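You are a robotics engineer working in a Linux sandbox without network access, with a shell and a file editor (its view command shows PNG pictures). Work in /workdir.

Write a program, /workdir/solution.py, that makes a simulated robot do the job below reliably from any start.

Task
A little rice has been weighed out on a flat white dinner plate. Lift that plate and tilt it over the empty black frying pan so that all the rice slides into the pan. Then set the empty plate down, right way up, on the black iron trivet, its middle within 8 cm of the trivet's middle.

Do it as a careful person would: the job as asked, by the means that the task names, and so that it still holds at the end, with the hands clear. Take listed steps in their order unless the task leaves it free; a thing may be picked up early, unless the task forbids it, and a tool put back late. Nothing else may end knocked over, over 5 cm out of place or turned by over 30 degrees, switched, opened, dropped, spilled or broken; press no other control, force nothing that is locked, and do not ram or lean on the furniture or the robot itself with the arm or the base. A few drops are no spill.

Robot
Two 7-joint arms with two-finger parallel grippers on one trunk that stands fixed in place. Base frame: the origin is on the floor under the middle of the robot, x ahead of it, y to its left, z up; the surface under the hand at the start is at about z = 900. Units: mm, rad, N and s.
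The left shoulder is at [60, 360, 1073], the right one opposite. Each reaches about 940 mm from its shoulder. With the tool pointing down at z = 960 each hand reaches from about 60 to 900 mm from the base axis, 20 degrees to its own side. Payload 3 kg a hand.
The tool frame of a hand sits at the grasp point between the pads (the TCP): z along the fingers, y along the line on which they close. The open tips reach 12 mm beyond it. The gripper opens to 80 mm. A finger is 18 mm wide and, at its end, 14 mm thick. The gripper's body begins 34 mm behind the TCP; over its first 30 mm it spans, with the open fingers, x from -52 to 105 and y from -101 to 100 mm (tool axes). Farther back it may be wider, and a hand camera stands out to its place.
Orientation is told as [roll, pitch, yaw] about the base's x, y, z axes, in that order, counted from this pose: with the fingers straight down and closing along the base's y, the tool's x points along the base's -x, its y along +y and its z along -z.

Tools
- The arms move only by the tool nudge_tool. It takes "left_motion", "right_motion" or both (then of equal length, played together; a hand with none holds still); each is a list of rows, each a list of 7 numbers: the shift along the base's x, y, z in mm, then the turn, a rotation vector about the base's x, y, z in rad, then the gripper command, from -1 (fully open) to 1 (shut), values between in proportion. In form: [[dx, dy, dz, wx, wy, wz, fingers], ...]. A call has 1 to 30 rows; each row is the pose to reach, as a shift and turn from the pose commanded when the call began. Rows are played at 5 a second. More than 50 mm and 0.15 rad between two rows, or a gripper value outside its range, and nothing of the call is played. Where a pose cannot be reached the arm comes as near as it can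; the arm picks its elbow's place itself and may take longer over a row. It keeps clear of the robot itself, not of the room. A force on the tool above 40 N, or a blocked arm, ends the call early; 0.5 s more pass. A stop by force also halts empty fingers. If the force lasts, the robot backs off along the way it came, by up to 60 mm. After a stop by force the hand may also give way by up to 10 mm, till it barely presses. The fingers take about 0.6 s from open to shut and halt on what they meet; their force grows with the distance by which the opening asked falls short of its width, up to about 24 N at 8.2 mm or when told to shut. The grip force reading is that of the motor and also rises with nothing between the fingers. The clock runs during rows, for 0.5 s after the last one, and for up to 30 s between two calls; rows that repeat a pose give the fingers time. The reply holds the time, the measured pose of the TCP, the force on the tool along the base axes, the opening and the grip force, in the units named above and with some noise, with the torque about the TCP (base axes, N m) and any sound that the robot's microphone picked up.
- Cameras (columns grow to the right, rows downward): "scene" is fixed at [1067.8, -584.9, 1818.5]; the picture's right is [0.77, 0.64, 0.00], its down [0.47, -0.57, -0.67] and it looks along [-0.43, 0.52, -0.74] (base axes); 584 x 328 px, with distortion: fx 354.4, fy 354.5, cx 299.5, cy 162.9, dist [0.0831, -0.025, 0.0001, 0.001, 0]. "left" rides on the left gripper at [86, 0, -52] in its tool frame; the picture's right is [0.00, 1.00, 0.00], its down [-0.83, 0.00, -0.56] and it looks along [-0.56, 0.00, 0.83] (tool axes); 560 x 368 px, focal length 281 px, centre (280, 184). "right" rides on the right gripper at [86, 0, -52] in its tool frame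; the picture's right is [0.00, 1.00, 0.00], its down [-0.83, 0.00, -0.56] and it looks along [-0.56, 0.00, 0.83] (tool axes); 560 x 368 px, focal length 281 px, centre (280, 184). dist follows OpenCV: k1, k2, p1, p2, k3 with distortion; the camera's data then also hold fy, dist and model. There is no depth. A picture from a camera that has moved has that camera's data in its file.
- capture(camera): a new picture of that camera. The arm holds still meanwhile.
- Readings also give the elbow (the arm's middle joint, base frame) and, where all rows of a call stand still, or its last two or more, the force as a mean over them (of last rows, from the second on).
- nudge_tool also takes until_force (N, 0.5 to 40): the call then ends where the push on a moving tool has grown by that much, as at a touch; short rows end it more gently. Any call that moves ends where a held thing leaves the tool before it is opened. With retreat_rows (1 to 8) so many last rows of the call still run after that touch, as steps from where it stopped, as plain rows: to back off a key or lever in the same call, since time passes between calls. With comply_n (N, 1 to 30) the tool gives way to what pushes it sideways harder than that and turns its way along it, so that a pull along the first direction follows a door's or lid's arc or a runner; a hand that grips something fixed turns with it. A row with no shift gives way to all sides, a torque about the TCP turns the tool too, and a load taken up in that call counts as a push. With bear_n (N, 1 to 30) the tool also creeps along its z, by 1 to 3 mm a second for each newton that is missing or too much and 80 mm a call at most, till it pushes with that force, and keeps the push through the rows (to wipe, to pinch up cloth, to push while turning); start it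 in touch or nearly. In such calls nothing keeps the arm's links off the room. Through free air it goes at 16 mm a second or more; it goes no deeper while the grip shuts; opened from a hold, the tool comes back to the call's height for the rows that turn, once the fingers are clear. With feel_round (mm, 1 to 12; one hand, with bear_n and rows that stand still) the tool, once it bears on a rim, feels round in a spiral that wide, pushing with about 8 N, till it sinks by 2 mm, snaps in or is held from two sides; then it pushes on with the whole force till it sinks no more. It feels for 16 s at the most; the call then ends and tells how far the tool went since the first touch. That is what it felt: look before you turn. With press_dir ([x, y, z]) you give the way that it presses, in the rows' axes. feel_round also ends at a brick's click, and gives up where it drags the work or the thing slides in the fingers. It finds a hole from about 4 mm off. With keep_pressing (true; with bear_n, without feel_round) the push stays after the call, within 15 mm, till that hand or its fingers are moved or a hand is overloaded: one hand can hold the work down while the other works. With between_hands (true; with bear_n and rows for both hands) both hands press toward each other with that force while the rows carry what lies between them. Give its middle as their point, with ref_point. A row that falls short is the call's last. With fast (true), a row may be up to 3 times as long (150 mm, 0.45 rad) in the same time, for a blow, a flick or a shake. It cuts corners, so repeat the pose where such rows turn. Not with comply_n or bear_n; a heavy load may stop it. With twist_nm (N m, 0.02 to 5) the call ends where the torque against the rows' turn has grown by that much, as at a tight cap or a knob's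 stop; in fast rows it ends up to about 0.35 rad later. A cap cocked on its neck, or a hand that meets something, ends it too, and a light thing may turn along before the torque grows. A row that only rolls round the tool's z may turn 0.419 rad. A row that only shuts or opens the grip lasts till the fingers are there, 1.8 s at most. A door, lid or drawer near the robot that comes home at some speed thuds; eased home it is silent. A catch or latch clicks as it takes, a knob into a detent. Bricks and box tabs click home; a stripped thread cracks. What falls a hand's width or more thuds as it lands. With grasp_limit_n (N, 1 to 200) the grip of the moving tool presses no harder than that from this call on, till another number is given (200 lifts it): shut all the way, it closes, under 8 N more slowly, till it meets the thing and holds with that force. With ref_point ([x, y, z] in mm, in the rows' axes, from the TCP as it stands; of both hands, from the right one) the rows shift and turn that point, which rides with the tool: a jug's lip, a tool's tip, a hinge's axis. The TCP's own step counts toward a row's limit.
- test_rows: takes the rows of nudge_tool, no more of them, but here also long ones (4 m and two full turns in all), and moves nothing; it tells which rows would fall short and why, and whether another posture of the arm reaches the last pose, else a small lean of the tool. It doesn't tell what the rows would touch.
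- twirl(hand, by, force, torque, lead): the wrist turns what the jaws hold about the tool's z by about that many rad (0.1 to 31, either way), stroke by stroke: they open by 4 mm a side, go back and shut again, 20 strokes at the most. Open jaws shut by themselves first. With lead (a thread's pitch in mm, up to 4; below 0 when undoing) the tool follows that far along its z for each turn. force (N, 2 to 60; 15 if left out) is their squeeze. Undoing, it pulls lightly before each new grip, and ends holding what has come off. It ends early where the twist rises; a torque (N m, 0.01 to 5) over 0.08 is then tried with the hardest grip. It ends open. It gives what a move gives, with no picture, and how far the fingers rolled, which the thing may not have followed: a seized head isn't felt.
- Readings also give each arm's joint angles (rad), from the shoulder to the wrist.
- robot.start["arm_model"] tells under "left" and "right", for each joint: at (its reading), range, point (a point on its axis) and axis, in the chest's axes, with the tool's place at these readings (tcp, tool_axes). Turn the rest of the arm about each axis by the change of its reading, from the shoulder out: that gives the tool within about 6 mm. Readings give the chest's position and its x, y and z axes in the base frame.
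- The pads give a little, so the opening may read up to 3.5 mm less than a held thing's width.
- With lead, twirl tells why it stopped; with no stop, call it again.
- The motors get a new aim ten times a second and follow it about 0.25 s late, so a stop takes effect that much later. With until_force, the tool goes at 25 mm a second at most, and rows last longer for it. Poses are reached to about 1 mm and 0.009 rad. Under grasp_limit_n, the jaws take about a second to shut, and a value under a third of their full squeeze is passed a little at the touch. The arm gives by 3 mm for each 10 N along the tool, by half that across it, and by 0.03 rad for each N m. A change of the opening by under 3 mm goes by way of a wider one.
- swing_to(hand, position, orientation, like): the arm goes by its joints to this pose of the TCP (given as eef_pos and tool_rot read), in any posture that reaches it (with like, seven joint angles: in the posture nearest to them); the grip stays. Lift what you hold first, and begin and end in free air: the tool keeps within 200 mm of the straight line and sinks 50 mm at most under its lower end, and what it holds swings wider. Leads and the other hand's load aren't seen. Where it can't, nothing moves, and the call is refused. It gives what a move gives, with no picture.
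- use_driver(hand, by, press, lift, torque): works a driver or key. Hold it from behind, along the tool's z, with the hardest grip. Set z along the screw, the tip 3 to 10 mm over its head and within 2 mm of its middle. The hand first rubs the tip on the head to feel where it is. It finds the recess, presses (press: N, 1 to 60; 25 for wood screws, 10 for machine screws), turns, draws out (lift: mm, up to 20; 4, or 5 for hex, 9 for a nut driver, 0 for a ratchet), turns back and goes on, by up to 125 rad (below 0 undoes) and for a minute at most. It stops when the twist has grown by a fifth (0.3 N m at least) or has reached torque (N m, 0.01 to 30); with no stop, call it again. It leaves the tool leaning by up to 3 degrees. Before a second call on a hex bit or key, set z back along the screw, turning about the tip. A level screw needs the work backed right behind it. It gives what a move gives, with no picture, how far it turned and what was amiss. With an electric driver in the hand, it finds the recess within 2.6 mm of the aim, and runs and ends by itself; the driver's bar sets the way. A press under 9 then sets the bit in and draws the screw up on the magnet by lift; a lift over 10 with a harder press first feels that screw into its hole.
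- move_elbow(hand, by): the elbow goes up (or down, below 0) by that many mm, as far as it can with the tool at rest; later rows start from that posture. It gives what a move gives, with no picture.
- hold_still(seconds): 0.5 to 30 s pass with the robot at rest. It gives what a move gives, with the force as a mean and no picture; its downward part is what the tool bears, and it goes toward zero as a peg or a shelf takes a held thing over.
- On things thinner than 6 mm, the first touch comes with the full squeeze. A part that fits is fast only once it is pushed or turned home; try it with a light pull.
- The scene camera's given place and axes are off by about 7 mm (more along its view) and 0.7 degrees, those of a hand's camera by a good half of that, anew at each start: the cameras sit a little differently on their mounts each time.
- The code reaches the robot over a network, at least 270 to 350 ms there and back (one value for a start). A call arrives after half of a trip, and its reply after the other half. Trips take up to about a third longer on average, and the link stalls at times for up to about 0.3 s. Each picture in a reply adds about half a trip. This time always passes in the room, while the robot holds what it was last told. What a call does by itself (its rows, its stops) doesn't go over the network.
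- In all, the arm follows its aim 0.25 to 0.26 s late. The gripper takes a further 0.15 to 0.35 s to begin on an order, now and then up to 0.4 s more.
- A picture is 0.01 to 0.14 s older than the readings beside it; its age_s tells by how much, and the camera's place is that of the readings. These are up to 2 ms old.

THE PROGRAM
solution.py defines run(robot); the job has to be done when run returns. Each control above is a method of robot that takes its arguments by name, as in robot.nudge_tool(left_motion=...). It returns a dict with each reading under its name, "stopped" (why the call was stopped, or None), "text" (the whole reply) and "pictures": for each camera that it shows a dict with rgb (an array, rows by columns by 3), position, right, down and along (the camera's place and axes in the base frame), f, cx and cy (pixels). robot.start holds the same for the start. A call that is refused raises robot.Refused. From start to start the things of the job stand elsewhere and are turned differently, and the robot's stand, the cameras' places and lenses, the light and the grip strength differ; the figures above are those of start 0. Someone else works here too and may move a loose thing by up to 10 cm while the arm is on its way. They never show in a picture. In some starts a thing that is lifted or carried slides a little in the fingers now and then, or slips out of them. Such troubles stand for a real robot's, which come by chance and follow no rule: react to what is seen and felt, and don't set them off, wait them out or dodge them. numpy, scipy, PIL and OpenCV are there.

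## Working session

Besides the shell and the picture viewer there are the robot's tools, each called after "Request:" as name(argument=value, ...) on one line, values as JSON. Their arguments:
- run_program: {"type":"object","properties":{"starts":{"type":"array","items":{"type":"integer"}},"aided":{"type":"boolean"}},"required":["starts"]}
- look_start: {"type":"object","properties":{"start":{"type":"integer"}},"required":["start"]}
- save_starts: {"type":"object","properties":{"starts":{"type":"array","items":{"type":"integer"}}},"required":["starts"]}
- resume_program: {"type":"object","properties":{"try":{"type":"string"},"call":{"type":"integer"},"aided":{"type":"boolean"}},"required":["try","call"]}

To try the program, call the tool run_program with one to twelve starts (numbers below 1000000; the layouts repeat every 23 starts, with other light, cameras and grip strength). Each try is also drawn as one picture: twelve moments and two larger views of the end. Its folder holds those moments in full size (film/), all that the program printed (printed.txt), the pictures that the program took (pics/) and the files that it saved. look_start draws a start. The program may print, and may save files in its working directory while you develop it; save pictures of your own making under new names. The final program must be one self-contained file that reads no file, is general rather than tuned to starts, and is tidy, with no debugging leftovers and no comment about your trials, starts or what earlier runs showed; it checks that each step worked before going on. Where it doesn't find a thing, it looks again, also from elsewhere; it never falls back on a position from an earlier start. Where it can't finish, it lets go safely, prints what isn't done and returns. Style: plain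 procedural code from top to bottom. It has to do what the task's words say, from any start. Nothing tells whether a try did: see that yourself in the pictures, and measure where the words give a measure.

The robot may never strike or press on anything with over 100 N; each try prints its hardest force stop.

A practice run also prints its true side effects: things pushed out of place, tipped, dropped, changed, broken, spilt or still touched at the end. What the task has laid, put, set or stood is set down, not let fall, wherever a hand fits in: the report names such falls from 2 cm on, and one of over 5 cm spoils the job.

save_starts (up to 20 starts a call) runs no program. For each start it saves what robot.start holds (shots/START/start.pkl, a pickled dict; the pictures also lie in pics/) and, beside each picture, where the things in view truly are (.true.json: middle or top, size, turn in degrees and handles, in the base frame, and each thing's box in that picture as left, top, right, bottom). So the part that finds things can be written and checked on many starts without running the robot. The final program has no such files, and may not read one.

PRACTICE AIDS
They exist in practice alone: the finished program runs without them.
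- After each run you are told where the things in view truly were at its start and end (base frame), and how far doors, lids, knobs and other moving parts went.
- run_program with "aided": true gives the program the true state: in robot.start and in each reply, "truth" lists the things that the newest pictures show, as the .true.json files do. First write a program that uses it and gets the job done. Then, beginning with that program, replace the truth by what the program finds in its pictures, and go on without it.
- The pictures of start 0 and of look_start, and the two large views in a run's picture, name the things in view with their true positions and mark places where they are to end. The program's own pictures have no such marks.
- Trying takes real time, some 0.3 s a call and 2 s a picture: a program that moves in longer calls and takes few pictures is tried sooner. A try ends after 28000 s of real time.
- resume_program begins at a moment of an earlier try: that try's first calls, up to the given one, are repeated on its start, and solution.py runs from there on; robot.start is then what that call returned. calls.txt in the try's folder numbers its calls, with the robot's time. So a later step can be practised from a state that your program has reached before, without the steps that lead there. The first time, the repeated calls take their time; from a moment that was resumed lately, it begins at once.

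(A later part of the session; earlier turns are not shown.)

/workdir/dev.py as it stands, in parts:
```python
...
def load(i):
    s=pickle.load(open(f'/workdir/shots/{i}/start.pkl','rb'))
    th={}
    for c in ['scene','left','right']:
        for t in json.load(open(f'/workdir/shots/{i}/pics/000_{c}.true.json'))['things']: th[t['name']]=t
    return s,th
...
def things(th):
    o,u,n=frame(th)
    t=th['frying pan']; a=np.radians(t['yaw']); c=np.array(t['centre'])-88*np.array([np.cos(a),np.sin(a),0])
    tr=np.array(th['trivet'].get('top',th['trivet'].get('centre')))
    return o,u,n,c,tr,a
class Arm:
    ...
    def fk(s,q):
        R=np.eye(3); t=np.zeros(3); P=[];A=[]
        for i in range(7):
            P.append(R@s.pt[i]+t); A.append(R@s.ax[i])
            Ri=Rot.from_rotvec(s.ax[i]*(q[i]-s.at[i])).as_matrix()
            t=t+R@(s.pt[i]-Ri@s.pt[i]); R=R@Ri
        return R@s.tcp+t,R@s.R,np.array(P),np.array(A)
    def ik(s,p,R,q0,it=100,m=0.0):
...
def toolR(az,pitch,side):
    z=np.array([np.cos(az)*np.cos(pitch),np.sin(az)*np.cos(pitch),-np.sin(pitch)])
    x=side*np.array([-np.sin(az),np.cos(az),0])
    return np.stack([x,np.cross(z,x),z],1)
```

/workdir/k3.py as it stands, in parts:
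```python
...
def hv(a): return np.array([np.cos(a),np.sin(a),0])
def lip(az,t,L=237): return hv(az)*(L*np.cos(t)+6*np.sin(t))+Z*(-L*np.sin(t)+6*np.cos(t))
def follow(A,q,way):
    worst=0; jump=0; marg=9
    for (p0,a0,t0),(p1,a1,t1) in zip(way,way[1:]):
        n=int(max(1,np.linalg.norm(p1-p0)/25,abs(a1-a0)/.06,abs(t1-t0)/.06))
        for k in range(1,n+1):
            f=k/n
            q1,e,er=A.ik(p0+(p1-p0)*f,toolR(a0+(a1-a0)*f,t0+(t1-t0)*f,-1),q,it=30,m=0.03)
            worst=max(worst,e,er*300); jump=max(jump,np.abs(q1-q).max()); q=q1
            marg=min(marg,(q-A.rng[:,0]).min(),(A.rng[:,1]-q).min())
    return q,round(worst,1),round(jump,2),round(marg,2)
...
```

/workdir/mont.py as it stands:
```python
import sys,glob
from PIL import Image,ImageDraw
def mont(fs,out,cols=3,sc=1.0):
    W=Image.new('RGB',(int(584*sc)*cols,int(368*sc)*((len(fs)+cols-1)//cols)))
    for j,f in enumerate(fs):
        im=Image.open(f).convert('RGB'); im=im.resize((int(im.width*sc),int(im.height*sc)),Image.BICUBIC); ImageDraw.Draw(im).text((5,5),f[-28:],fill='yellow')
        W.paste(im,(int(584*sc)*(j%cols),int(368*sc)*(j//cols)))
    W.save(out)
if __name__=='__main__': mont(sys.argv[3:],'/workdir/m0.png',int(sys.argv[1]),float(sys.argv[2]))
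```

View /workdir/m0.png

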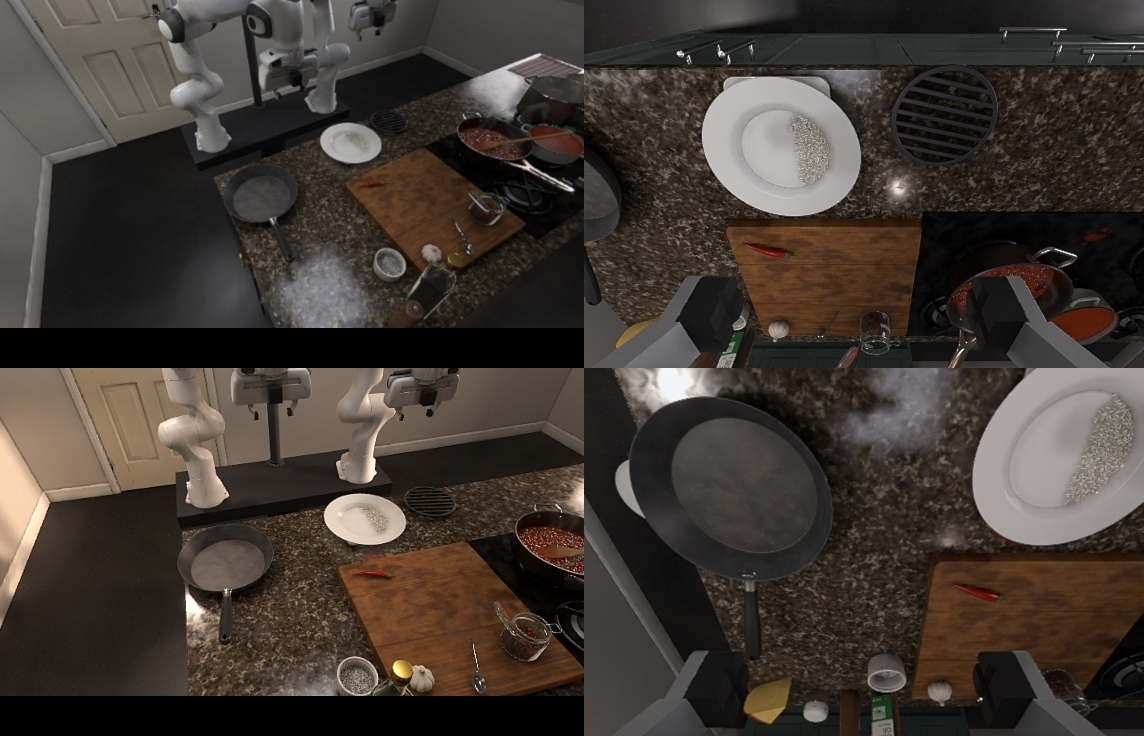

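```bash
cd /workdir && cat > k4.py <<'E'
from dev import *
import sys
sys.argv=sys.argv[:1]
exec(open('k3.py').read().replace('t0+(t1-t0)*f,-1)','t0+(t1-t0)*f,SIDE)'))
def f(res): return [float(x) for x in res]
rng=np.random.default_rng(0)
s,th=load(5); o,u,n,c,tr,a=things(th); az=np.arctan2(n[1],n[0]); c[2]=0; tr[2]=0
for hand,SIDE,likes,offs in [('right',-1,[[-1.2,.6,0,1.9,1.9,1.4,-.8],[-.6,.8,-.8,1.9,2.5,1.,-1.5]],(-55,-40,-25)),('left',1,[[0.24,0,0.44,2.77,-2.37,1.08,1.3],[-.5,.5,1.2,2.77,-2.37,1.08,.5]],(25,40,55,70))]:
  A=Arm(s,hand); d=c-A.pt[0]; ad=np.arctan2(d[1],d[0])
  for like in likes:
    g=o-148*n+21*u+934*Z
    q,e,er=A.ik(g,toolR(az,.05,SIDE),like,m=.05); print(hand,q,e,A.fk(q)[2][[3,4]].round().tolist())
    q,*res=follow(A,q,[(g,az,.05),(g+176*Z,az,-.08)])
    print('grasp',q,f(res))
    for off in offs:
      for back in (20,70):
        ap=ad+rad(off); L=c-back*hv(ad)
        way=[(g+176*Z,az,-.08)]+[(L+h*Z-lip(ap,rad(t)),ap,rad(p)) for p,t,h in [(-5,15,1050),(25,41,970),(55,51,945),(72,63,945),(82,73,945)]]
        q2,*res=follow(A,q,way)
        print('   pour',off,back,q2,f(res))
    for off in (0,15,25,35,45):
        at=az+rad(off); P=tr-105*hv(at)
        q2,*res=follow(A,q,[(g+176*Z,az,-.08),(P+1090*Z,at,-.08),(P+934*Z,at,.15),(P+940*Z-60*hv(at),at,.15)])
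        print('   triv',off,q2,f(res),A.fk(q2)[2][[3,4]].round().tolist())
E
python k4.py
```

```text
right [ 2.81 -1.68 -1.89  2.37  2.81  1.91  0.13] 69.27801009480366 [[380.0, -387.0, 1013.0], [266.0, -19.0, 934.0]]
grasp [ 2.83 -1.7  -1.59  2.39  2.83  1.92 -0.17] [62.2, 0.06, 0.03]
   pour -55 20 [ 2.83 -1.7  -0.59  1.76  2.83  3.09 -1.16] [158.0, 0.09, 0.03]
   pour -55 70 [ 2.83 -1.7  -0.57  1.82  2.83  3.09 -1.15] [157.5, 0.09, 0.03]
   pour -40 20 [ 2.83 -1.7  -0.55  1.77  2.83  3.09 -1.43] [159.7, 0.11, 0.03]
   pour -40 70 [ 2.83 -1.7  -0.53  1.83  2.83  3.09 -1.42] [161.9, 0.1, 0.03]
   pour -25 20 [ 1.46 -1.7  -2.11  3.01  2.83  1.68  0.06] [361.9, 0.11, 0.03]
   pour -25 70 [ 2.83 -1.7  -0.47  1.82  2.83  3.09 -1.69] [222.5, 0.56, 0.03]
   triv 0 [ 2.83 -1.7  -1.83  2.3   2.83  1.51  0.13] [256.2, 0.05, 0.03] [[380.0, -379.0, 1012.0], [285.0, -2.0, 952.0]]
   triv 15 [ 2.83 -1.7  -1.83  2.28  2.83  1.39  0.14] [204.5, 0.07, 0.03] [[380.0, -379.0, 1012.0], [294.0, -1.0, 949.0]]
   triv 25 [ 2.83 -1.7  -1.82  2.25  2.83  1.28  0.14] [175.5, 0.1, 0.03] [[380.0, -379.0, 1012.0], [306.0, 2.0, 948.0]]
   triv 35 [ 2.83 -1.7  -1.82  2.2   2.83  1.15  0.15] [149.2, 0.09, 0.03] [[380.0, -378.0, 1013.0], [326.0, 5.0, 947.0]]
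   triv 45 [ 2.83 -1.7  -1.8   2.12  2.83  0.97  0.16] [127.3, 0.08, 0.03] [[381.0, -378.0, 1014.0], [356.0, 8.0, 948.0]]
right [ 2.11  1.64 -1.28  1.52  2.81 -0.53 -2.66] 15.151789150039479 [[-34.0, -51.0, 1027.0], [229.0, 217.0, 911.0]]
grasp [ 2.13  1.51 -1.52  1.54  2.83 -0.55 -2.91] [22.4, 0.05, 0.03]
   pour -55 20 [ 0.88  0.01 -0.61  2.02  2.83 -0.55 -3.36] [157.9, 0.93, 0.03]
   pour -55 70 [ 2.83  0.09 -2.54  2.14  2.83 -0.55 -3.33] [150.5, 0.29, 0.03]
   pour -40 20 [ 2.83  0.02 -2.57  2.05  2.83 -0.55 -3.62] [148.5, 0.29, 0.03]
   pour -40 70 [ 2.83  0.11 -2.55  2.16  2.83 -0.55 -3.59] [142.2, 0.15, 0.03]
   pour -25 20 [ 2.83  0.03 -2.51  2.09  2.68 -0.55 -3.62] [148.5, 0.22, 0.03]
   pour -25 70 [ 2.83  0.13 -2.5   2.2   2.73 -0.55 -3.62] [143.2, 0.32, 0.03]
   triv 0 [ 1.94  1.55 -1.23  0.97  2.83 -0.55 -2.85] [131.0, 0.07, 0.03] [[19.0, -37.0, 1052.0], [156.0, 322.0, 967.0]]
   triv 15 [ 1.93  1.58 -1.25  0.94  2.83 -0.55 -2.87] [61.9, 0.09, 0.03] [[24.0, -37.0, 1044.0], [154.0, 324.0, 958.0]]
   triv 25 [ 1.89  1.61 -1.26  0.88  2.83 -0.55 -2.88] [24.9, 0.13, 0.03] [[35.0, -36.0, 1037.0], [159.0, 326.0, 951.0]]
   triv 35 [ 2.08  1.67 -1.37  1.27  2.83 -0.2  -2.76] [12.9, 0.27, 0.03] [[-23.0, -48.0, 1026.0], [178.0, 278.0, 939.0]]
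   triv 45 [ 2.19  1.7  -1.43  1.55  2.83  0.15 -2.74] [18.9, 0.18, 0.03] [[-55.0, -59.0, 1021.0], [206.0, 227.0, 955.0]]
left [ 0.29  0.01  0.49  2.91 -2.34  1.37  1.41] 0.0002824807739579264 [[122.0, 301.0, 1388.0], [238.0, 185.0, 1031.0]]
grasp [ 0.32 -0.64  0.4   2.93 -2.27  0.9   1.17] [0.0, 0.11, 0.09]
   pour 25 20 [ 0.9   0.9   0.05  0.5  -0.11  1.59 -1.08] [37.7, 0.53, 0.15]
   pour 25 70 [ 0.6   0.83  0.75  0.73 -0.62  1.6  -0.92] [0.0, 0.41, 0.14]
   pour 40 20 [ 0.81  0.87  0.37  0.61 -0.4   1.59 -0.7 ] [53.9, 0.38, 0.15]
   pour 40 70 [ 0.83  0.96  0.49  0.39 -0.52  1.73 -0.73] [11.9, 0.53, 0.14]
   pour 55 20 [ 1.    0.92 -0.15  0.49  0.01  1.6  -0.55] [67.2, 0.62, 0.16]
   pour 55 70 [ 0.94  1.04  0.24  0.24 -0.35  1.79 -0.5 ] [27.2, 0.58, 0.13]
   pour 70 20 [ 0.87  1.47  2.83  0.53 -2.82  2.1  -0.24] [97.6, 0.45, 0.03]
   pour 70 70 [ 0.87  1.45  2.83  0.53 -2.83  2.14 -0.22] [56.3, 0.45, 0.03]
   triv 0 [-1.27 -0.6   1.58  3.01 -2.83  1.03  2.05] [94.4, 0.39, 0.03] [[87.0, 166.0, 1334.0], [275.0, 325.0, 1028.0]]
   triv 15 [-0.84 -0.94  1.55  3.01 -2.34  0.53  2.05] [48.2, 0.29, 0.03] [[-48.0, 116.0, 1261.0], [252.0, 251.0, 1046.0]]
   triv 25 [-0.71 -1.23  1.61  3.01 -2.09  0.21  2.05] [10.6, 0.27, 0.03] [[-113.0, 103.0, 1175.0], [237.0, 227.0, 1047.0]]
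   triv 35 [-0.71 -0.97  1.5   3.01 -1.57  0.44  1.44] [6.8, 0.72, 0.03] [[-82.0, 131.0, 1257.0], [239.0, 230.0, 1055.0]]
   triv 45 [ 0.16 -0.07  0.54  2.89 -1.6   1.37  1.25] [0.0, 0.12, 0.08] [[101.0, 311.0, 1393.0], [260.0, 193.0, 1054.0]]
left [-0.84  0.28  1.52  2.94 -2.48  1.55  1.24] 0.005547377613794836 [[182.0, 373.0, 1376.0], [237.0, 200.0, 1027.0]]
grasp [-1.84  0.74  2.51  3.   -2.44  1.34  0.76] [0.0, 0.34, 0.03]
   pour 25 20 [-2.15 -0.92  2.83  0.5   0.16  1.6  -1.13] [45.4, 0.58, 0.03]
   pour 25 70 [-2.07 -0.75  2.81  0.76  0.17  1.53 -1.15] [0.0, 0.41, 0.06]
   pour 40 20 [-2.08 -0.83  2.83  0.68  0.13  1.53 -0.87] [51.7, 0.3, 0.03]
   pour 40 70 [-2.12 -0.95  2.83  0.4   0.15  1.7  -0.85] [10.3, 0.56, 0.03]
   pour 55 20 [-2.13 -1.    2.83  0.36  0.14  1.69 -0.59] [73.0, 0.37, 0.03]
   pour 55 70 [-2.13 -1.02  2.83  0.27  0.15  1.77 -0.57] [28.0, 0.57, 0.03]
   pour 70 20 [-2.09 -0.92  2.82  0.53  0.11  1.62 -0.32] [95.8, 0.5, 0.04]
   pour 70 70 [-2.1  -0.98  2.83  0.37  0.13  1.75 -0.31] [52.8, 0.32, 0.03]
   triv 0 [-2.83  1.7   0.74  2.93 -2.83  0.17 -1.12] [37.8, 1.38, 0.03] [[-214.0, 506.0, 973.0], [172.0, 497.0, 901.0]]
   triv 15 [-2.83  0.24  2.83  3.01 -2.79  0.99  1.37] [86.0, 0.36, 0.03] [[69.0, 383.0, 1399.0], [282.0, 358.0, 1069.0]]
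   triv 25 [-2.3   0.04  2.83  3.01 -2.07  1.37  1.4 ] [52.7, 0.35, 0.03] [[123.0, 327.0, 1392.0], [247.0, 249.0, 1027.0]]
   triv 35 [-2.2   0.14  2.83  3.01 -1.84  1.39  1.3 ] [16.3, 0.17, 0.03] [[101.0, 347.0, 1397.0], [238.0, 229.0, 1048.0]]
   triv 45 [-1.93  0.07  2.62  2.89 -1.62  1.43  1.25] [0.0, 0.1, 0.03] [[116.0, 328.0, 1393.0], [260.0, 193.0, 1054.0]]
```

```bash
cd /workdir && sed -i "s/^for hand,SIDE,likes,offs in .*/for hand,SIDE,likes,offs in [('right',-1,[[1.2,.6,0,1.9,-1.9,1.4,1.]],(-70,-55,-40,-25)),('right',1,[[1.2,.6,0,1.9,-1.9,1.4,-2.]],(-55,-40,-25))]:/; s/for back in (20,70)/for back in (20,)/" k4.py && python k4.py
```

```text
right [ 1.19  0.56  0.03  2.01 -1.85  1.35  1.02] 0.009453514355373 [[145.0, -138.0, 1297.0], [237.0, 125.0, 1019.0]]
grasp [ 1.21  0.26  0.02  2.06 -1.87  1.38  0.79] [0.0, 0.05, 0.98]
   pour -70 20 [ 0.68 -0.06 -0.43  1.88 -0.17  1.29 -0.12] [0.0, 0.1, 0.96]
   pour -55 20 [ 0.96 -0.17 -0.68  1.98 -0.25  1.25 -0.33] [0.0, 0.11, 0.7]
   pour -40 20 [ 1.27 -0.36 -0.94  2.04 -0.43  1.26 -0.47] [0.0, 0.12, 0.34]
   pour -25 20 [ 0.72 -0.29 -0.51  2.11 -0.23  1.17 -0.9 ] [0.0, 0.69, 0.03]
   triv 0 [ 1.33  1.65  1.05  0.18 -2.5   1.47  0.15] [6.5, 0.45, 0.08] [[64.0, -40.0, 1008.0], [164.0, 339.0, 984.0]]
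   triv 15 [ 1.25  0.88  0.15  1.39 -1.86  1.17  0.69] [0.0, 0.12, 0.73] [[142.0, -75.0, 1210.0], [201.0, 267.0, 1027.0]]
   triv 25 [ 1.21  0.75  0.1   1.61 -2.06  1.01  0.84] [0.0, 0.12, 0.72] [[150.0, -100.0, 1248.0], [231.0, 221.0, 1036.0]]
   triv 35 [ 1.16  0.66  0.06  1.74 -2.31  0.86  1.01] [0.0, 0.13, 0.49] [[159.0, -120.0, 1272.0], [265.0, 182.0, 1045.0]]
   triv 45 [ 1.11  0.61  0.03  1.8  -2.63  0.76  1.22] [0.0, 0.15, 0.2] [[169.0, -137.0, 1285.0], [301.0, 152.0, 1053.0]]
right [ 1.2   0.56  0.02  2.01 -1.85  1.35 -2.13] 0.018889040047125813 [[144.0, -137.0, 1297.0], [237.0, 125.0, 1019.0]]
grasp [ 1.22  0.26  0.01  2.06 -1.87  1.38 -2.35] [0.0, 0.05, 0.98]
   pour -55 20 [ 0.97 -0.17 -0.69  1.98 -0.25  1.25 -3.47] [0.0, 0.11, 0.18]
   pour -40 20 [ 1.28 -0.36 -0.95  2.04 -0.43  1.26 -3.61] [0.0, 0.12, 0.04]
   pour -25 20 [ 1.63 -0.8  -1.1   2.06 -0.82  1.47 -3.62] [0.0, 0.7, 0.03]
   triv 0 [ 1.34  1.64  1.02  0.18 -2.47  1.47 -2.99] [6.5, 0.45, 0.08] [[64.0, -40.0, 1007.0], [164.0, 339.0, 984.0]]
   triv 15 [ 1.25  0.88  0.14  1.39 -1.86  1.17 -2.45] [0.0, 0.12, 0.73] [[141.0, -75.0, 1210.0], [201.0, 267.0, 1027.0]]
   triv 25 [ 1.21  0.75  0.09  1.61 -2.05  1.   -2.3 ] [0.0, 0.12, 0.72] [[149.0, -99.0, 1248.0], [231.0, 221.0, 1036.0]]
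   triv 35 [ 1.17  0.66  0.05  1.74 -2.31  0.86 -2.13] [0.0, 0.13, 0.49] [[158.0, -120.0, 1272.0], [265.0, 182.0, 1045.0]]
   triv 45 [ 1.11  0.61  0.02  1.8  -2.63  0.76 -1.92] [0.0, 0.15, 0.2] [[168.0, -136.0, 1285.0], [301.0, 152.0, 1053.0]]
```

```bash
cd /workdir && cat > a1.py <<'E'
import numpy as np
from scipy.spatial.transform import Rotation as Rot
np.set_printoptions(precision=2,suppress=True,linewidth=200)
R0=np.diag([-1.,1,-1]); Z=np.array([0,0,1.]); rad=np.radians
S={}
def hv(a): return np.array([np.cos(a),np.sin(a),0])
def bearing(v): return np.arctan2(v[1],v[0])
def pose(r,h): return np.array(r[h+'_eef_pos']),Rot.from_euler('xyz',r[h+'_tool_rot']).as_matrix()@R0
def toolR(az,pitch):
    z=hv(az)*np.cos(pitch)-Z*np.sin(pitch); x=hv(az-np.pi/2)
    return np.stack([x,np.cross(z,x),z],1)
def camT(pos,target,down):
    a=target-pos; a=a/np.linalg.norm(a); d=down-a*(down@a); d/=np.linalg.norm(d)
    C=np.array([[0,1,0],[-.8272,0,-.562],[-.562,0,.8272]])
    R=Rot.from_matrix(np.stack([np.cross(d,a),d,a],1)@C).as_matrix()
    return pos-R@[86,0,-52],R
def rep(tag,r,h):
    p,R=pose(r,h); pit=np.degrees(np.arctan2(-R[2,2],-R[2,1]))
    s=f"{tag:7s} t{r['clock']:5.1f} z{p[2]:5.0f} pit{pit:4.0f} Fz{r[h+'_ft_force'][2]:5.1f} T{(np.array(r[h+'_ft_torque'])@R)[0]:6.2f} w{r[h+'_grip_width']:5.1f} f{r[h+'_gripper_force']:5.1f}"
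    for t in r.get('truth',[]):
        if t['name']=='dinner plate':
            d=(np.array(t['centre'])-p)@R
            s+=f" | tilt{t['tilt']:4.0f} dist{np.linalg.norm(d):6.1f} droop{np.degrees(np.arctan2(d[1],d[2]))+8:4.0f} side{d[0]:4.0f}"
    print(s,np.array(r[h+'_joint angles']).round(1))
    extra=[l for l in r['text'].split('\n') if not l.startswith(('left_','right_','chest','clock')) and 'allow a turn' not in l and 'mean' not in l]
    if extra: print('      ',extra)
def swing(robot,h,p,R,like=None):
    kw={} if like is None else {'like':list(map(float,like))}
    r=robot.swing_to(hand=h,position=list(map(float,p)),orientation=Rot.from_matrix(R@R0).as_euler('xyz').tolist(),**kw); S[h]=(p,R); rep('swing',r,h); return r
def rows(h,ps,g):
    p0,Rc=S[h]
    return [[*map(float,p-p0),*map(float,Rot.from_matrix(R@Rc.T).as_rotvec()),float(g)] for p,R in ps]
def go(robot,h,way,w=None,speed=140,spin=.4,hold=0,tag='go',**kw):
    if w is not None: S[h+'g']=1-w/40
    ps=[S[h]]+way
    turns=[Rot.from_matrix(b[1]@a[1].T).as_rotvec() for a,b in zip(ps,ps[1:])]
    T=np.r_[0,np.cumsum([max(np.linalg.norm(b[0]-a[0])/speed,np.linalg.norm(w)/spin,1e-6) for a,b,w in zip(ps,ps[1:],turns)])]
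    n=int(np.ceil(T[-1]*5)); ramp=3 if speed>40 and T[-1]>.01 else 1
    v=np.convolve(np.ones(n),np.ones(ramp)); ts=np.cumsum(v)/v.sum()*T[-1]
    out=[]
    for t in ts:
        i=min(np.searchsorted(T,t,'right')-1,len(turns)-1); f=(t-T[i])/(T[i+1]-T[i])
        out.append((ps[i][0]+f*(ps[i+1][0]-ps[i][0]),Rot.from_rotvec(f*turns[i]).as_matrix()@ps[i][1]))
    out+=[out[-1]]*hold
    for k in range(0,len(out),30):
        r=robot.nudge_tool(**{h+'_motion':rows(h,out[k:k+30],S[h+'g'])},**kw)
        S[h]=out[k:k+30][-1]
        if r['stopped'] or 'out of reach' in r['text']: S[h]=pose(r,h); break
    rep(tag,r,h)
    return r
def lip(az,t,L=237): return hv(az)*(L*np.cos(t)+6*np.sin(t))+Z*(-L*np.sin(t)+6*np.cos(t))
K={}
def see(r):
    for t in r['truth']:
        c=np.array(t.get('centre',t.get('top')),float); c[2]=0
        if t['name']=='frying pan': c=c-88*hv(rad(t['yaw']))
        if t['name'] in('frying pan','trivet') and t['name'] in K and np.linalg.norm(c-K[t['name']])>3: print('MOVED',t['name'],c-K[t['name']],r.get('clock'))
        K[t['name']]=c
        if t['name']=='dinner plate': K['az']=rad(t['yaw']+90)
def run(robot):
    for h in('left','right'): S[h]=pose(robot.start,h); S[h+'g']=-1.
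    see(robot.start); o=K['dinner plate']; az=K['az']; n=hv(az); u=np.cross(Z,n)
    sh={'left':np.array([60,360,0.]),'right':np.array([60,-360,0.])}
    cost={h:max(np.linalg.norm(K['frying pan']-sh[h])/830,np.linalg.norm(K['trivet']-sh[h])/1000,np.linalg.norm(o-330*n-sh[h])/660) for h in sh}
    h=min(cost,key=cost.get); eye='right' if h=='left' else 'left'; print(cost)
    pan=K['frying pan']
    if eye=='right': swing(robot,eye,*camT(pan+340*hv(rad(-70))+1360*Z,pan+950*Z+80*u,hv(rad(-70))))
    else: swing(robot,eye,*camT(o+120*n+200*u+1450*Z,(o+pan)/2+900*Z,u))
    robot.capture(camera=eye)
    R=toolR(az,.21)
    swing(robot,h,o-200*n+1080*Z,R,like=[0.08,0.18,0.07,2.51,2.38,1.,-1.27] if h=='left' else [1.2,.3,0,2.1,-1.87,1.38,.8])
    r=robot.capture(camera=h); see(r)
    if np.linalg.norm(K['dinner plate']-o)>2: print('MOVED plate',K['dinner plate']-o)
    o=K['dinner plate']
    g=o-116*n+942.8*Z
    go(robot,h,[(g-40*R[:,2],R)],w=16)
    go(robot,h,[(g,R)],speed=25,until_force=4)
    go(robot,h,[(g,R)],w=0,hold=1)
    d=-46*n+21*u; o=o+d
    go(robot,h,[(g+d,R)],speed=40,tag='pull')
    go(robot,h,[(g+d-2*Z,R)],w=18,hold=1)
    R=toolR(az,rad(3)); g=o-101.4*n+933.2*Z
    go(robot,h,[(g-10*R[:,2]+2*Z,R)],speed=30,spin=.3)
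    go(robot,h,[(g,R)],speed=15,until_force=3)
    go(robot,h,[(g,R)],w=0,hold=2,tag='shut')
    go(robot,h,[(g+40*Z,toolR(az,rad(-3)))],speed=45,hold=2,tag='lift')
    r=go(robot,h,[(g+175*Z,toolR(az,rad(-6)))],speed=100,hold=2,tag='up')
    see(robot.capture(camera=eye)); pan=K['frying pan']
    ad=bearing(pan-sh[h]); ap=ad-rad(48 if h=='left' else 60); L=pan-20*hv(ap)
    P=lambda p,t,z:(L+z*Z-lip(ap,rad(t)),toolR(ap,rad(p)))
    r=go(robot,h,[P(-6,10,1075)],hold=2,tag='over')
    see(robot.capture(camera=eye)); pan=K['frying pan']; L=pan-20*hv(ap)
    go(robot,h,[P(5,27,1005),P(25,41,965),P(45,49,945)],spin=.3,tag='tilt')
    go(robot,h,[P(55,51,945),P(65,56,945),P(72,63,945),P(84,75,945)],spin=.17,hold=4,tag='pour')
    robot.capture(camera=eye)
    go(robot,h,[P(65,56,960),P(45,45,985),P(20,32,1020),P(-6,10,1075)],spin=.35,hold=2,tag='level')
    see(robot.capture(camera=eye))
    tr=K['trivet']; at=az+rad(0 if h=='left' else 25)
    go(robot,h,[(o-110*n+1110*Z,toolR(az,rad(-6)))],hold=2,tag='back')
    go(robot,h,[(tr-200*hv(at)+1110*Z,toolR(at,rad(-6)))],hold=2,tag='trivet')
    robot.capture(camera=h); see(robot.capture(camera='scene')); tr=K['trivet']
    g=tr-106*hv(at); g=g-n*max(0,(g-o-46*n)@n+104)+934*Z
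    go(robot,h,[(g+120*Z,toolR(at,rad(-6))),(g+45*Z,toolR(at,rad(-2)))],speed=100,hold=2,tag='down')
    go(robot,h,[(g+12*Z,toolR(at,rad(6)))],speed=30,tag='down')
    r=go(robot,h,[(g-4*Z,toolR(at,rad(8)))],speed=10,until_force=4,hold=1,tag='touch')
    p,R=S[h]
    go(robot,h,[(p,R)],w=18,hold=2,tag='open')
    r=go(robot,h,[(p-20*R[:,2]+2*Z,R),(p-70*R[:,2]+2*Z,R)],speed=40,tag='out')
    r=go(robot,h,[(p-90*R[:,2]+150*Z,R)],tag='clear')
    see(r); print('OFF',K['dinner plate']-K['trivet'])
E
cp a1.py solution.py
```

```text
(no output)
```

Request:
run_program(starts=[0,5], aided=true)

```text
start 0: the program ran to its end; ended at 77 s after 32 calls; force stops 0; side effects: none; picture: runs/009_start0/film.png
truly, at the start (base frame, mm): dinner plate middle [663.0, 115.0, 930.0], turned -135.0 degrees; frying pan middle [543.0, -246.0, 943.0], turned -45.0 degrees; trivet top [870.0, 347.0, 918.0], turned 92.0 degrees; kitchen scale middle [651.0, 127.0, 909.0], turned -135.0 degrees
truly, at the end (base frame, mm): dinner plate middle [883.0, 335.0, 930.0], turned -135.0 degrees; frying pan middle [543.0, -246.0, 943.0], turned -45.0 degrees; trivet top [870.0, 347.0, 918.0], turned 92.0 degrees; trivet middle [870.0, 347.0, 909.0], turned 92.0 degrees; kitchen scale middle [651.0, 127.0, 909.0], turned -135.0 degrees; salt dish middle [863.0, -410.0, 923.0], turned -135.0 degrees
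truly, parts that move: dial turns from 0 (shut) to 355 (open) degrees: 0 at the start, 0 to 0 on the way, 0 at the end; kitchen scale tare button slides from 0 (shut) to 2 (open) mm: -0 at the start, -0 to -0 on the way, -0 at the end; left crockery cupboard door turns from 0 (shut) to 108 (open) degrees: 0 at the start, 0 to 0 on the way, 0 at the end
  0.8 T -0.02 w 18.5 f  0.1 | tilt   0 dist 111.5 droop   8 side   0 [-0.   0.2  0.   2.6  2.3  1.3 -1.3]
go      t 21.5 z  933 pit   3 Fz  0.3 T -0.01 w 18.5 f  0.1 | tilt   0 dist 101.5 droop   6 side  -0 [-0.   0.2  0.   2.6  2.3  1.3 -1.3]
shut    t 23.4 z  933 pit   4 Fz  0.5 T -0.47 w  7.5 f 23.6 | tilt   4 dist 101.8 droop   3 side  -0 [-0.   0.2  0.   2.6  2.3  1.3 -1.3]
lift    t 26.1 z  972 pit  -3 Fz -6.5 T -0.63 w  9.3 f 23.9 | tilt   7 dist 108.7 droop  21 side   1 [-0.   0.2  0.   2.6  2.3  1.4 -1.3]
up      t 29.2 z 1107 pit  -6 Fz -5.1 T -0.64 w 11.0 f 23.7 | tilt   9 dist 111.5 droop  26 side   0 [-0.  -0.2  0.   2.6  2.3  1.2 -1.1]
over    t 34.0 z 1110 pit  -6 Fz -7.0 T -0.69 w 11.0 f 23.7 | tilt   9 dist 112.2 droop  26 side   0 [ 0.1  0.1  0.1  2.2  1.6  1.6 -0.8]
tilt    t 38.9 z 1120 pit  45 Fz -6.7 T -0.44 w  6.1 f 23.9 | tilt  49 dist 117.1 droop  16 side   1 [ 0.2 -0.   0.3  2.1  0.9  1.  -0.2]
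pour    t 45.2 z 1172 pit  84 Fz -6.1 T -0.11 w  2.4 f 24.0 | tilt  76 dist 117.3 droop   4 side   1 [0.4 0.2 0.4 1.6 0.  1.3 0.6]
level   t 52.0 z 1110 pit  -6 Fz -6.6 T -0.76 w  9.6 f 24.0 | tilt   8 dist 119.9 droop  26 side  -1 [ 0.1  0.1  0.1  2.2  1.6  1.6 -0.8]
back    t 56.9 z 1109 pit  -6 Fz -6.2 T -0.69 w 10.4 f 24.2 | tilt   9 dist 119.4 droop  27 side  -0 [-0.  -0.2  0.   2.6  2.3  1.2 -1. ]
trivet  t 60.8 z 1110 pit  -6 Fz -6.4 T -0.69 w 11.5 f 24.2 | tilt  13 dist 122.1 droop  31 side  -0 [-0.3  0.4 -0.2  2.   1.9  1.5 -0.8]
down    t 65.6 z  979 pit  -2 Fz -5.3 T -0.45 w  9.7 f 24.2 | tilt  12 dist 122.4 droop  26 side  -1 [-0.2  0.7 -0.1  1.8  2.   1.3 -0.9]
down    t 67.7 z  946 pit   6 Fz -4.1 T -0.41 w  3.4 f 24.1 | tilt   2 dist 123.6 droop   8 side  -1 [-0.1  0.7 -0.2  1.7  2.   1.2 -0.9]
touch   t 69.5 z  941 pit   7 Fz -3.3 T -0.47 w  2.2 f 23.9 | tilt   0 dist 124.2 droop   6 side  -1 [-0.1  0.7 -0.2  1.7  1.9  1.2 -0.9]
       ["stopped in row 5 (left hand): the force on the tool changed by as much as was asked; the commanded pose now lies on the row's line, as far along as the tool got"]
open    t 71.4 z  941 pit   7 Fz -0.5 T -0.01 w 18.1 f  0.0 | tilt   0 dist 124.3 droop   6 side  -1 [-0.1  0.7 -0.2  1.7  1.9  1.2 -0.9]
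out     t 74.1 z  950 pit   7 Fz  0.1 T -0.01 w 18.1 f  0.1 | tilt   0 dist 194.1 droop   7 side  -2 [-0.2  0.6 -0.2  1.9  1.9  1.3 -0.9]
clear   t 76.6 z 1101 pit   7 Fz -0.2 T  0.01 w 18.1 f  0.1 | tilt   0 dist 272.5 droop  40 side  -2 [-0.2  0.3 -0.2  1.9  1.7  1.3 -0.6]
OFF [ 13. -12.   0.]

start 5: the program ran to its end; ended at 72 s after 32 calls; force stops 0; side effects: dinner plate was dropped, not set down; something was spilt; picture: runs/009_start5/film.png
truly, at the start (base frame, mm): dinner plate middle [588.0, 150.0, 930.0], turned -90.0 degrees; frying pan middle [739.0, -327.0, 943.0], turned -6.0 degrees; trivet top [532.0, 426.0, 918.0], turned -102.0 degrees; trivet middle [532.0, 426.0, 909.0], turned -102.0 degrees
truly, at the end (base frame, mm): dinner plate middle [542.0, 272.0, 930.0], turned -79.0 degrees; frying pan middle [739.0, -327.0, 943.0], turned -6.0 degrees; trivet top [532.0, 426.0, 918.0], turned -102.0 degrees; kitchen scale tare button middle [484.0, 95.0, 919.0], slid to -0.0 (shut 0.0, open 2.0); kitchen scale middle [570.0, 150.0, 909.0], turned -90.0 degrees; trivet middle [532.0, 426.0, 909.0], turned -102.0 degrees
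truly, parts that move: kitchen scale tare button slides from 0 (shut) to 2 (open) mm: -0 at the start, -0 to -0 on the way, -0 at the end; left crockery cupboard door turns from 0 (shut) to 108 (open) degrees: 0 at the start, 0 to 0 on the way, 0 at the end
dist 104.0 droop   9 side  -1 [ 1.   0.2 -0.   2.1 -1.4  1.9  0.8]
tilt    t 39.3 z 1120 pit  45 Fz -6.1 T -0.48 w  5.1 f 27.0 | tilt  37 dist 105.0 droop   3 side  -1 [ 0.8 -0.1 -0.1  2.2 -0.9  1.3  0.4]
pour    t 45.5 z 1172 pit  84 Fz -6.6 T -0.13 w  4.9 f 27.2 | tilt  74 dist 104.8 droop   1 side   0 [ 0.6 -0.1 -0.4  1.9 -0.1  1.3 -0.3]
level   t 52.2 z 1110 pit  -6 Fz -6.1 T -0.56 w  7.7 f 26.8 | tilt   6 dist 105.3 droop  11 side  -0 [ 1.   0.2 -0.   2.1 -1.4  1.9  0.8]
back    t 57.0 z 1108 pit  -6 Fz -6.6 T -0.63 w  7.9 f 26.9 | tilt   5 dist 106.1 droop  12 side  -0 [ 1.1  0.3  0.1  2.1 -1.9  1.4  0.8]
trivet  t 58.8 z 1109 pit  -6 Fz -7.0 T -0.64 w  8.0 f 27.0 | tilt   4 dist 105.4 droop  13 side  -1 [ 1.1  0.3  0.2  2.  -2.   1.4  0.8]
       ['right hand out of reach, approached as far as the arm can: row 4 (row 4: the arm would meet the other arm; short by 20.0 mm and 0.052 rad)']
down    t 60.8 z 1109 pit  -6 Fz -6.5 T -0.63 w  8.0 f 26.7 | tilt   4 dist 105.6 droop  13 side  -1 [ 1.1  0.3  0.2  2.  -2.   1.4  0.8]
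       ['right hand out of reach, approached as far as the arm can: row 1 (row 1: the arm would meet the other arm; short by 6.0 mm and 0.017 rad)']
down    t 64.4 z 1096 pit  -5 Fz -5.3 T -0.67 w  8.2 f 27.6 | tilt   2 dist 105.9 droop  14 side  -0 [ 0.2  0.9  1.3  2.  -2.5  1.8  0.5]
       ['right hand out of reach, approached as far as the arm can: row 4 (row 4: the arm would meet the other arm; short by 6.0 mm and 0.017 rad)']
touch   t 67.9 z 1082 pit  -4 Fz -6.6 T -0.65 w  8.4 f 27.2 | tilt   0 dist 106.9 droop  15 side   0 [ 0.2  1.1  1.4  2.  -2.8  1.9  0.3]
       ['right hand out of reach, approached as far as the arm can: row 12 (row 12: the arm would meet the other arm; short by 4.0 mm and 0.0 rad)']
open    t 69.8 z 1082 pit  -4 Fz  0.5 T  0.03 w 18.6 f  0.0 | tilt   0 dist 202.4 droop  61 side   4 [ 0.2  1.1  1.4  2.  -2.8  1.9  0.3]
out     t 70.9 z 1082 pit  -4 Fz  0.1 T -0.03 w 18.6 f  0.0 | tilt   0 dist 202.3 droop  61 side   4 [ 0.2  1.1  1.4  2.  -2.8  1.9  0.3]
       ['right hand out of reach, approached as far as the arm can: row 1 (row 1: the arm would meet the other arm; short by 7.0 mm and 0.0 rad)']
clear   t 72.0 z 1082 pit  -4 Fz  0.3 T  0.02 w 18.6 f  0.1 | tilt   0 dist 202.3 droop  61 side   4 [ 0.2  1.1  1.4  2.  -2.8  1.9  0.3]
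       ['right hand out of reach, approached as far as the arm can: row 1 (row 1: the arm would meet the other arm; short by 8.0 mm and 0.0 rad)']
OFF [  10. -154.    0.]
```

View /workdir/runs/009_start5/film.png

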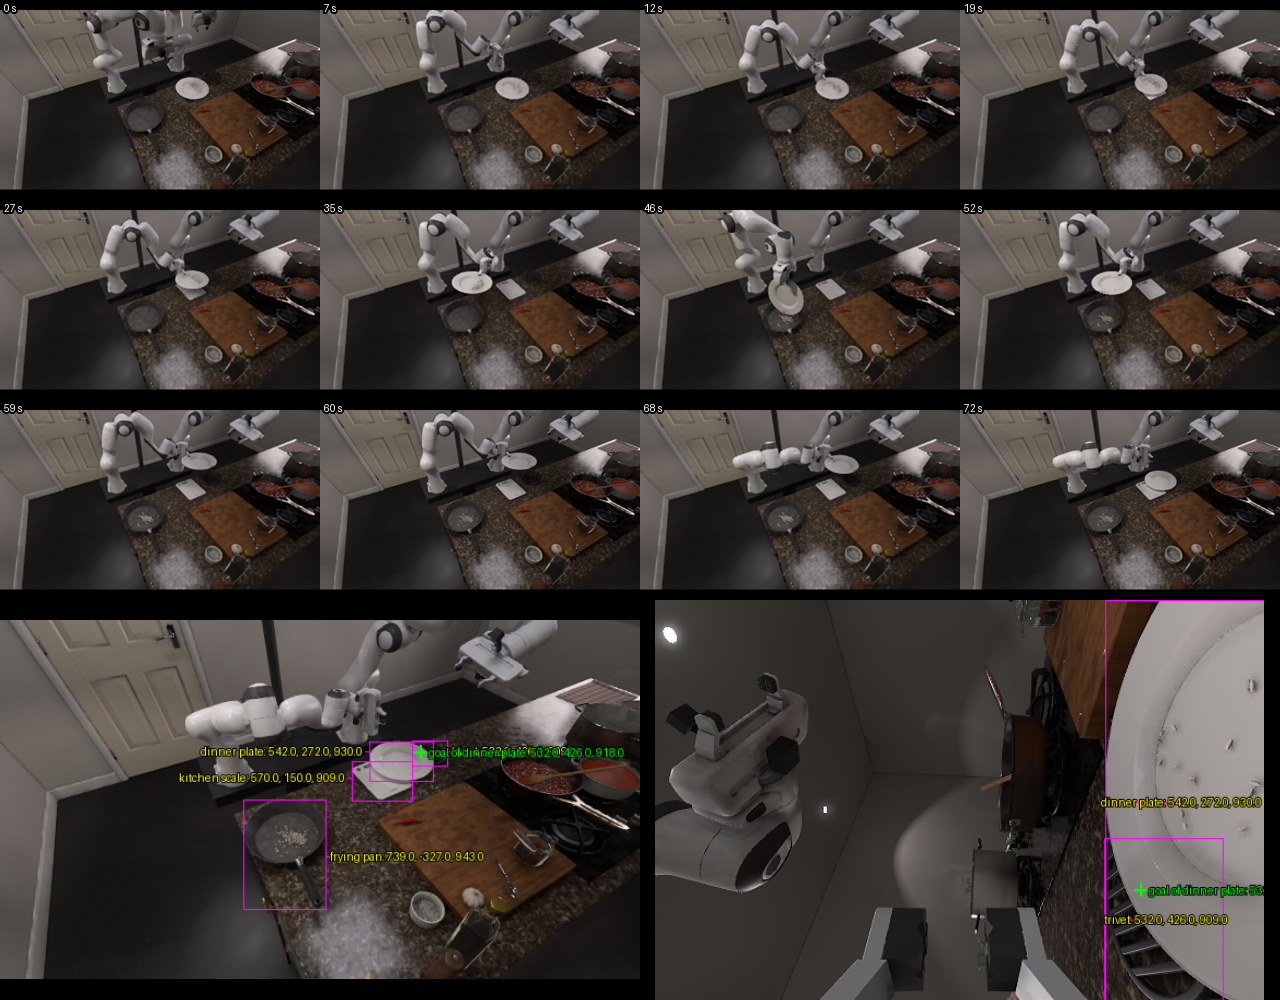

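```bash
cd /workdir && head -16 runs/009_start5/printed.txt; python mont.py 3 0.7 runs/009_start0/pics/*.png; ls runs/009_start0/pics/*.png
```

```text
{'left': np.float64(1.0838458791608587), 'right': np.float64(0.9168315003314405)}
swing   t  2.9 z 1353 pit 118 Fz  0.0 T -0.00 w 79.9 f  0.1 | tilt   0 dist 470.2 droop  15 side-359 [-0.3  0.4 -0.   1.2  1.3  1.9  1.7]
swing   t  6.6 z 1080 pit  12 Fz  0.3 T  0.01 w 80.1 f  0.0 | tilt   0 dist 249.7 droop  33 side   1 [ 1.1  0.1  0.2  2.2 -1.6  1.2  0.7]
go      t  9.3 z  952 pit  12 Fz  0.0 T -0.04 w 15.6 f  0.0 | tilt   0 dist 156.7 droop   4 side   0 [ 1.1  0.4  0.1  2.1 -1.8  1.2  0.9]
go      t 11.8 z  942 pit  12 Fz  0.2 T  0.01 w 15.6 f  0.0 | tilt   0 dist 117.0 droop   2 side  -1 [ 1.   0.5  0.1  2.  -1.8  1.2  0.9]
go      t 14.2 z  943 pit  12 Fz -0.3 T -0.05 w  2.3 f 26.9 | tilt   1 dist 116.9 droop   1 side  -1 [ 1.   0.5  0.1  2.  -1.8  1.2  0.9]
pull    t 16.4 z  943 pit  12 Fz  0.2 T -0.03 w  2.3 f 26.9 | tilt   1 dist 117.1 droop   2 side  -0 [ 1.1  0.5  0.2  2.  -1.8  1.3  0.9]
go      t 19.2 z  942 pit  12 Fz  0.4 T -0.03 w 18.4 f  0.1 | tilt   0 dist 117.3 droop   2 side   0 [ 1.1  0.5  0.2  2.  -1.8  1.3  0.9]
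go      t 20.6 z  936 pit   3 Fz  0.1 T -0.00 w 18.4 f  0.0 | tilt   0 dist 111.7 droop   8 side  -1 [ 1.1  0.6  0.1  2.  -1.9  1.4  1. ]
go      t 22.2 z  933 pit   3 Fz -0.2 T -0.01 w 18.4 f  0.0 | tilt   0 dist 102.3 droop   7 side  -1 [ 1.1  0.6  0.1  2.  -1.9  1.4  1. ]
shut    t 24.1 z  933 pit   4 Fz -0.3 T -0.54 w  6.6 f 26.6 | tilt   4 dist 102.3 droop   3 side  -1 [ 1.1  0.6  0.1  2.  -1.9  1.4  1. ]
lift    t 26.7 z  973 pit  -3 Fz -5.2 T -0.64 w  8.0 f 26.4 | tilt   6 dist 103.2 droop   7 side  -1 [ 1.1  0.5  0.1  2.  -1.9  1.5  1. ]
up      t 29.8 z 1106 pit  -6 Fz -5.3 T -0.62 w  7.9 f 27.0 | tilt   9 dist 103.2 droop   8 side  -1 [ 1.1  0.3  0.1  2.1 -1.9  1.4  0.8]
over    t 34.5 z 1109 pit  -6 Fz -7.0 T -0.63 w  8.1 f 26.8 | tilt   7 dist 104.0 droop   9 side  -1 [ 1.   0.2 -0.   2.1 -1.4  1.9  0.8]
tilt    t 39.3 z 1120 pit  45 Fz -6.1 T -0.48 w  5.1 f 27.0 | tilt  37 dist 105.0 droop   3 side  -1 [ 0.8 -0.1 -0.1  2.2 -0.9  1.3  0.4]
pour    t 45.5 z 1172 pit  84 Fz -6.6 T -0.13 w  4.9 f 27.2 | tilt  74 dist 104.8 droop   1 side   0 [ 0.6 -0.1 -0.4  1.9 -0.1  1.3 -0.3]
runs/009_start0/pics/000_left.png
runs/009_start0/pics/000_right.png
runs/009_start0/pics/000_scene.png
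runs/009_start0/pics/002_right.png
runs/009_start0/pics/005_left.png
runs/009_start0/pics/019_right.png
runs/009_start0/pics/022_right.png
runs/009_start0/pics/026_right.png
runs/009_start0/pics/029_right.png
runs/009_start0/pics/033_left.png
runs/009_start0/pics/034_scene.png
```

View /workdir/m0.png

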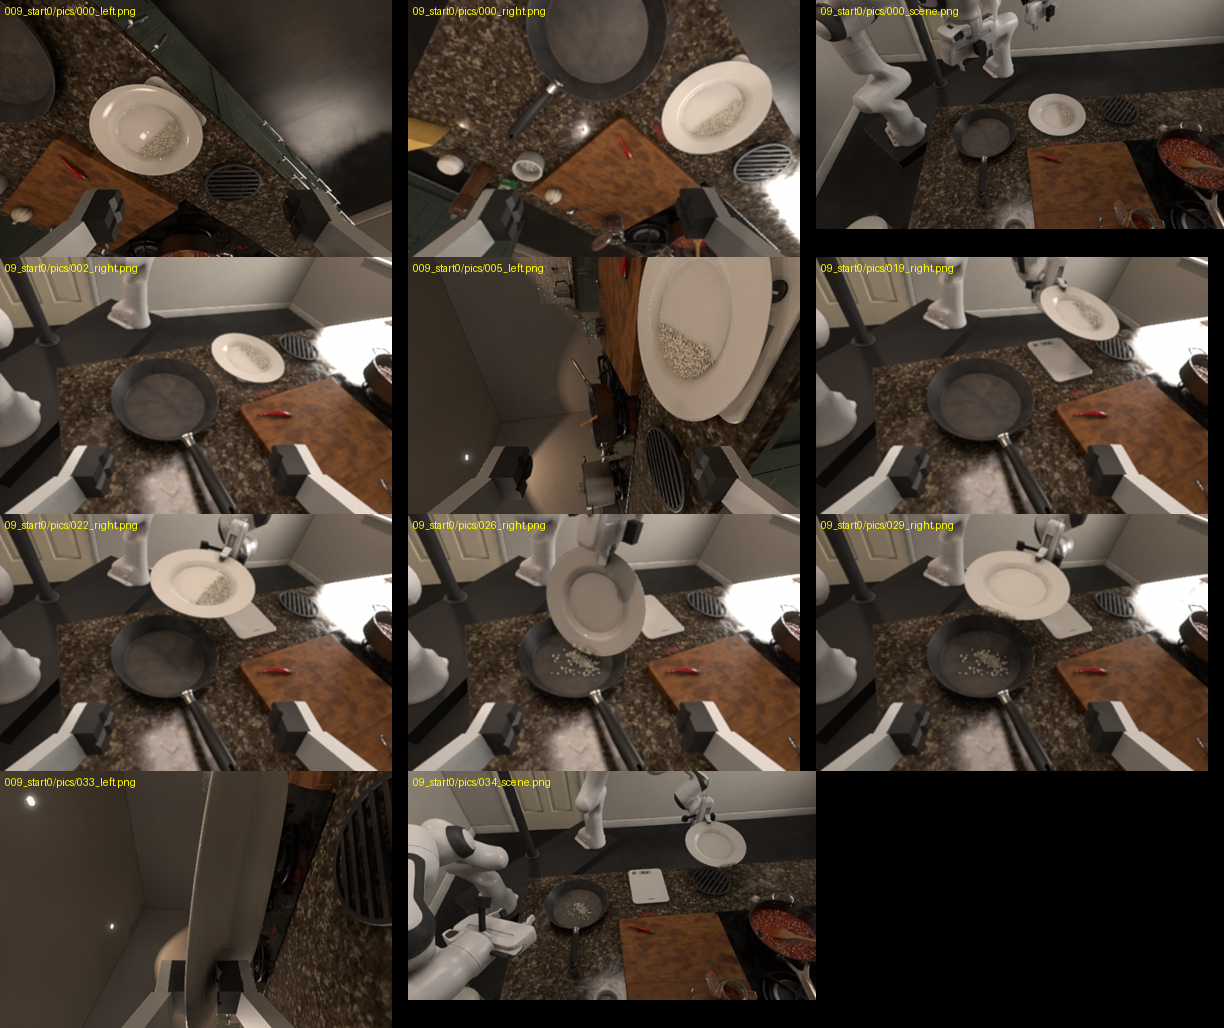

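```bash
cd /workdir && python - <<'E'
from PIL import Image
W=Image.new('RGB',(1400,1000))
for i,(f,b) in enumerate([('026_right',(180,40,380,260)),('029_right',(180,40,380,260))]):
    W.paste(Image.open(f'runs/009_start0/pics/{f}.png').crop(b).resize((600,660),Image.BICUBIC),(i*600,0))
import glob
print(sorted(glob.glob('runs/009_start0/film/*')))
W.paste(Image.open('runs/009_start0/film.png').crop((0,600,1280,1000)).resize((1088,340)),(0,660))
W.save('m0.png')
E
```

```text
['runs/009_start0/film/00_0s.png', 'runs/009_start0/film/01_7s.png', 'runs/009_start0/film/02_12s.png', 'runs/009_start0/film/03_18s.png', 'runs/009_start0/film/04_26s.png', 'runs/009_start0/film/05_34s.png', 'runs/009_start0/film/06_52s.png', 'runs/009_start0/film/07_61s.png', 'runs/009_start0/film/08_62s.png', 'runs/009_start0/film/09_68s.png', 'runs/009_start0/film/10_74s.png', 'runs/009_start0/film/11_77s.png']
```

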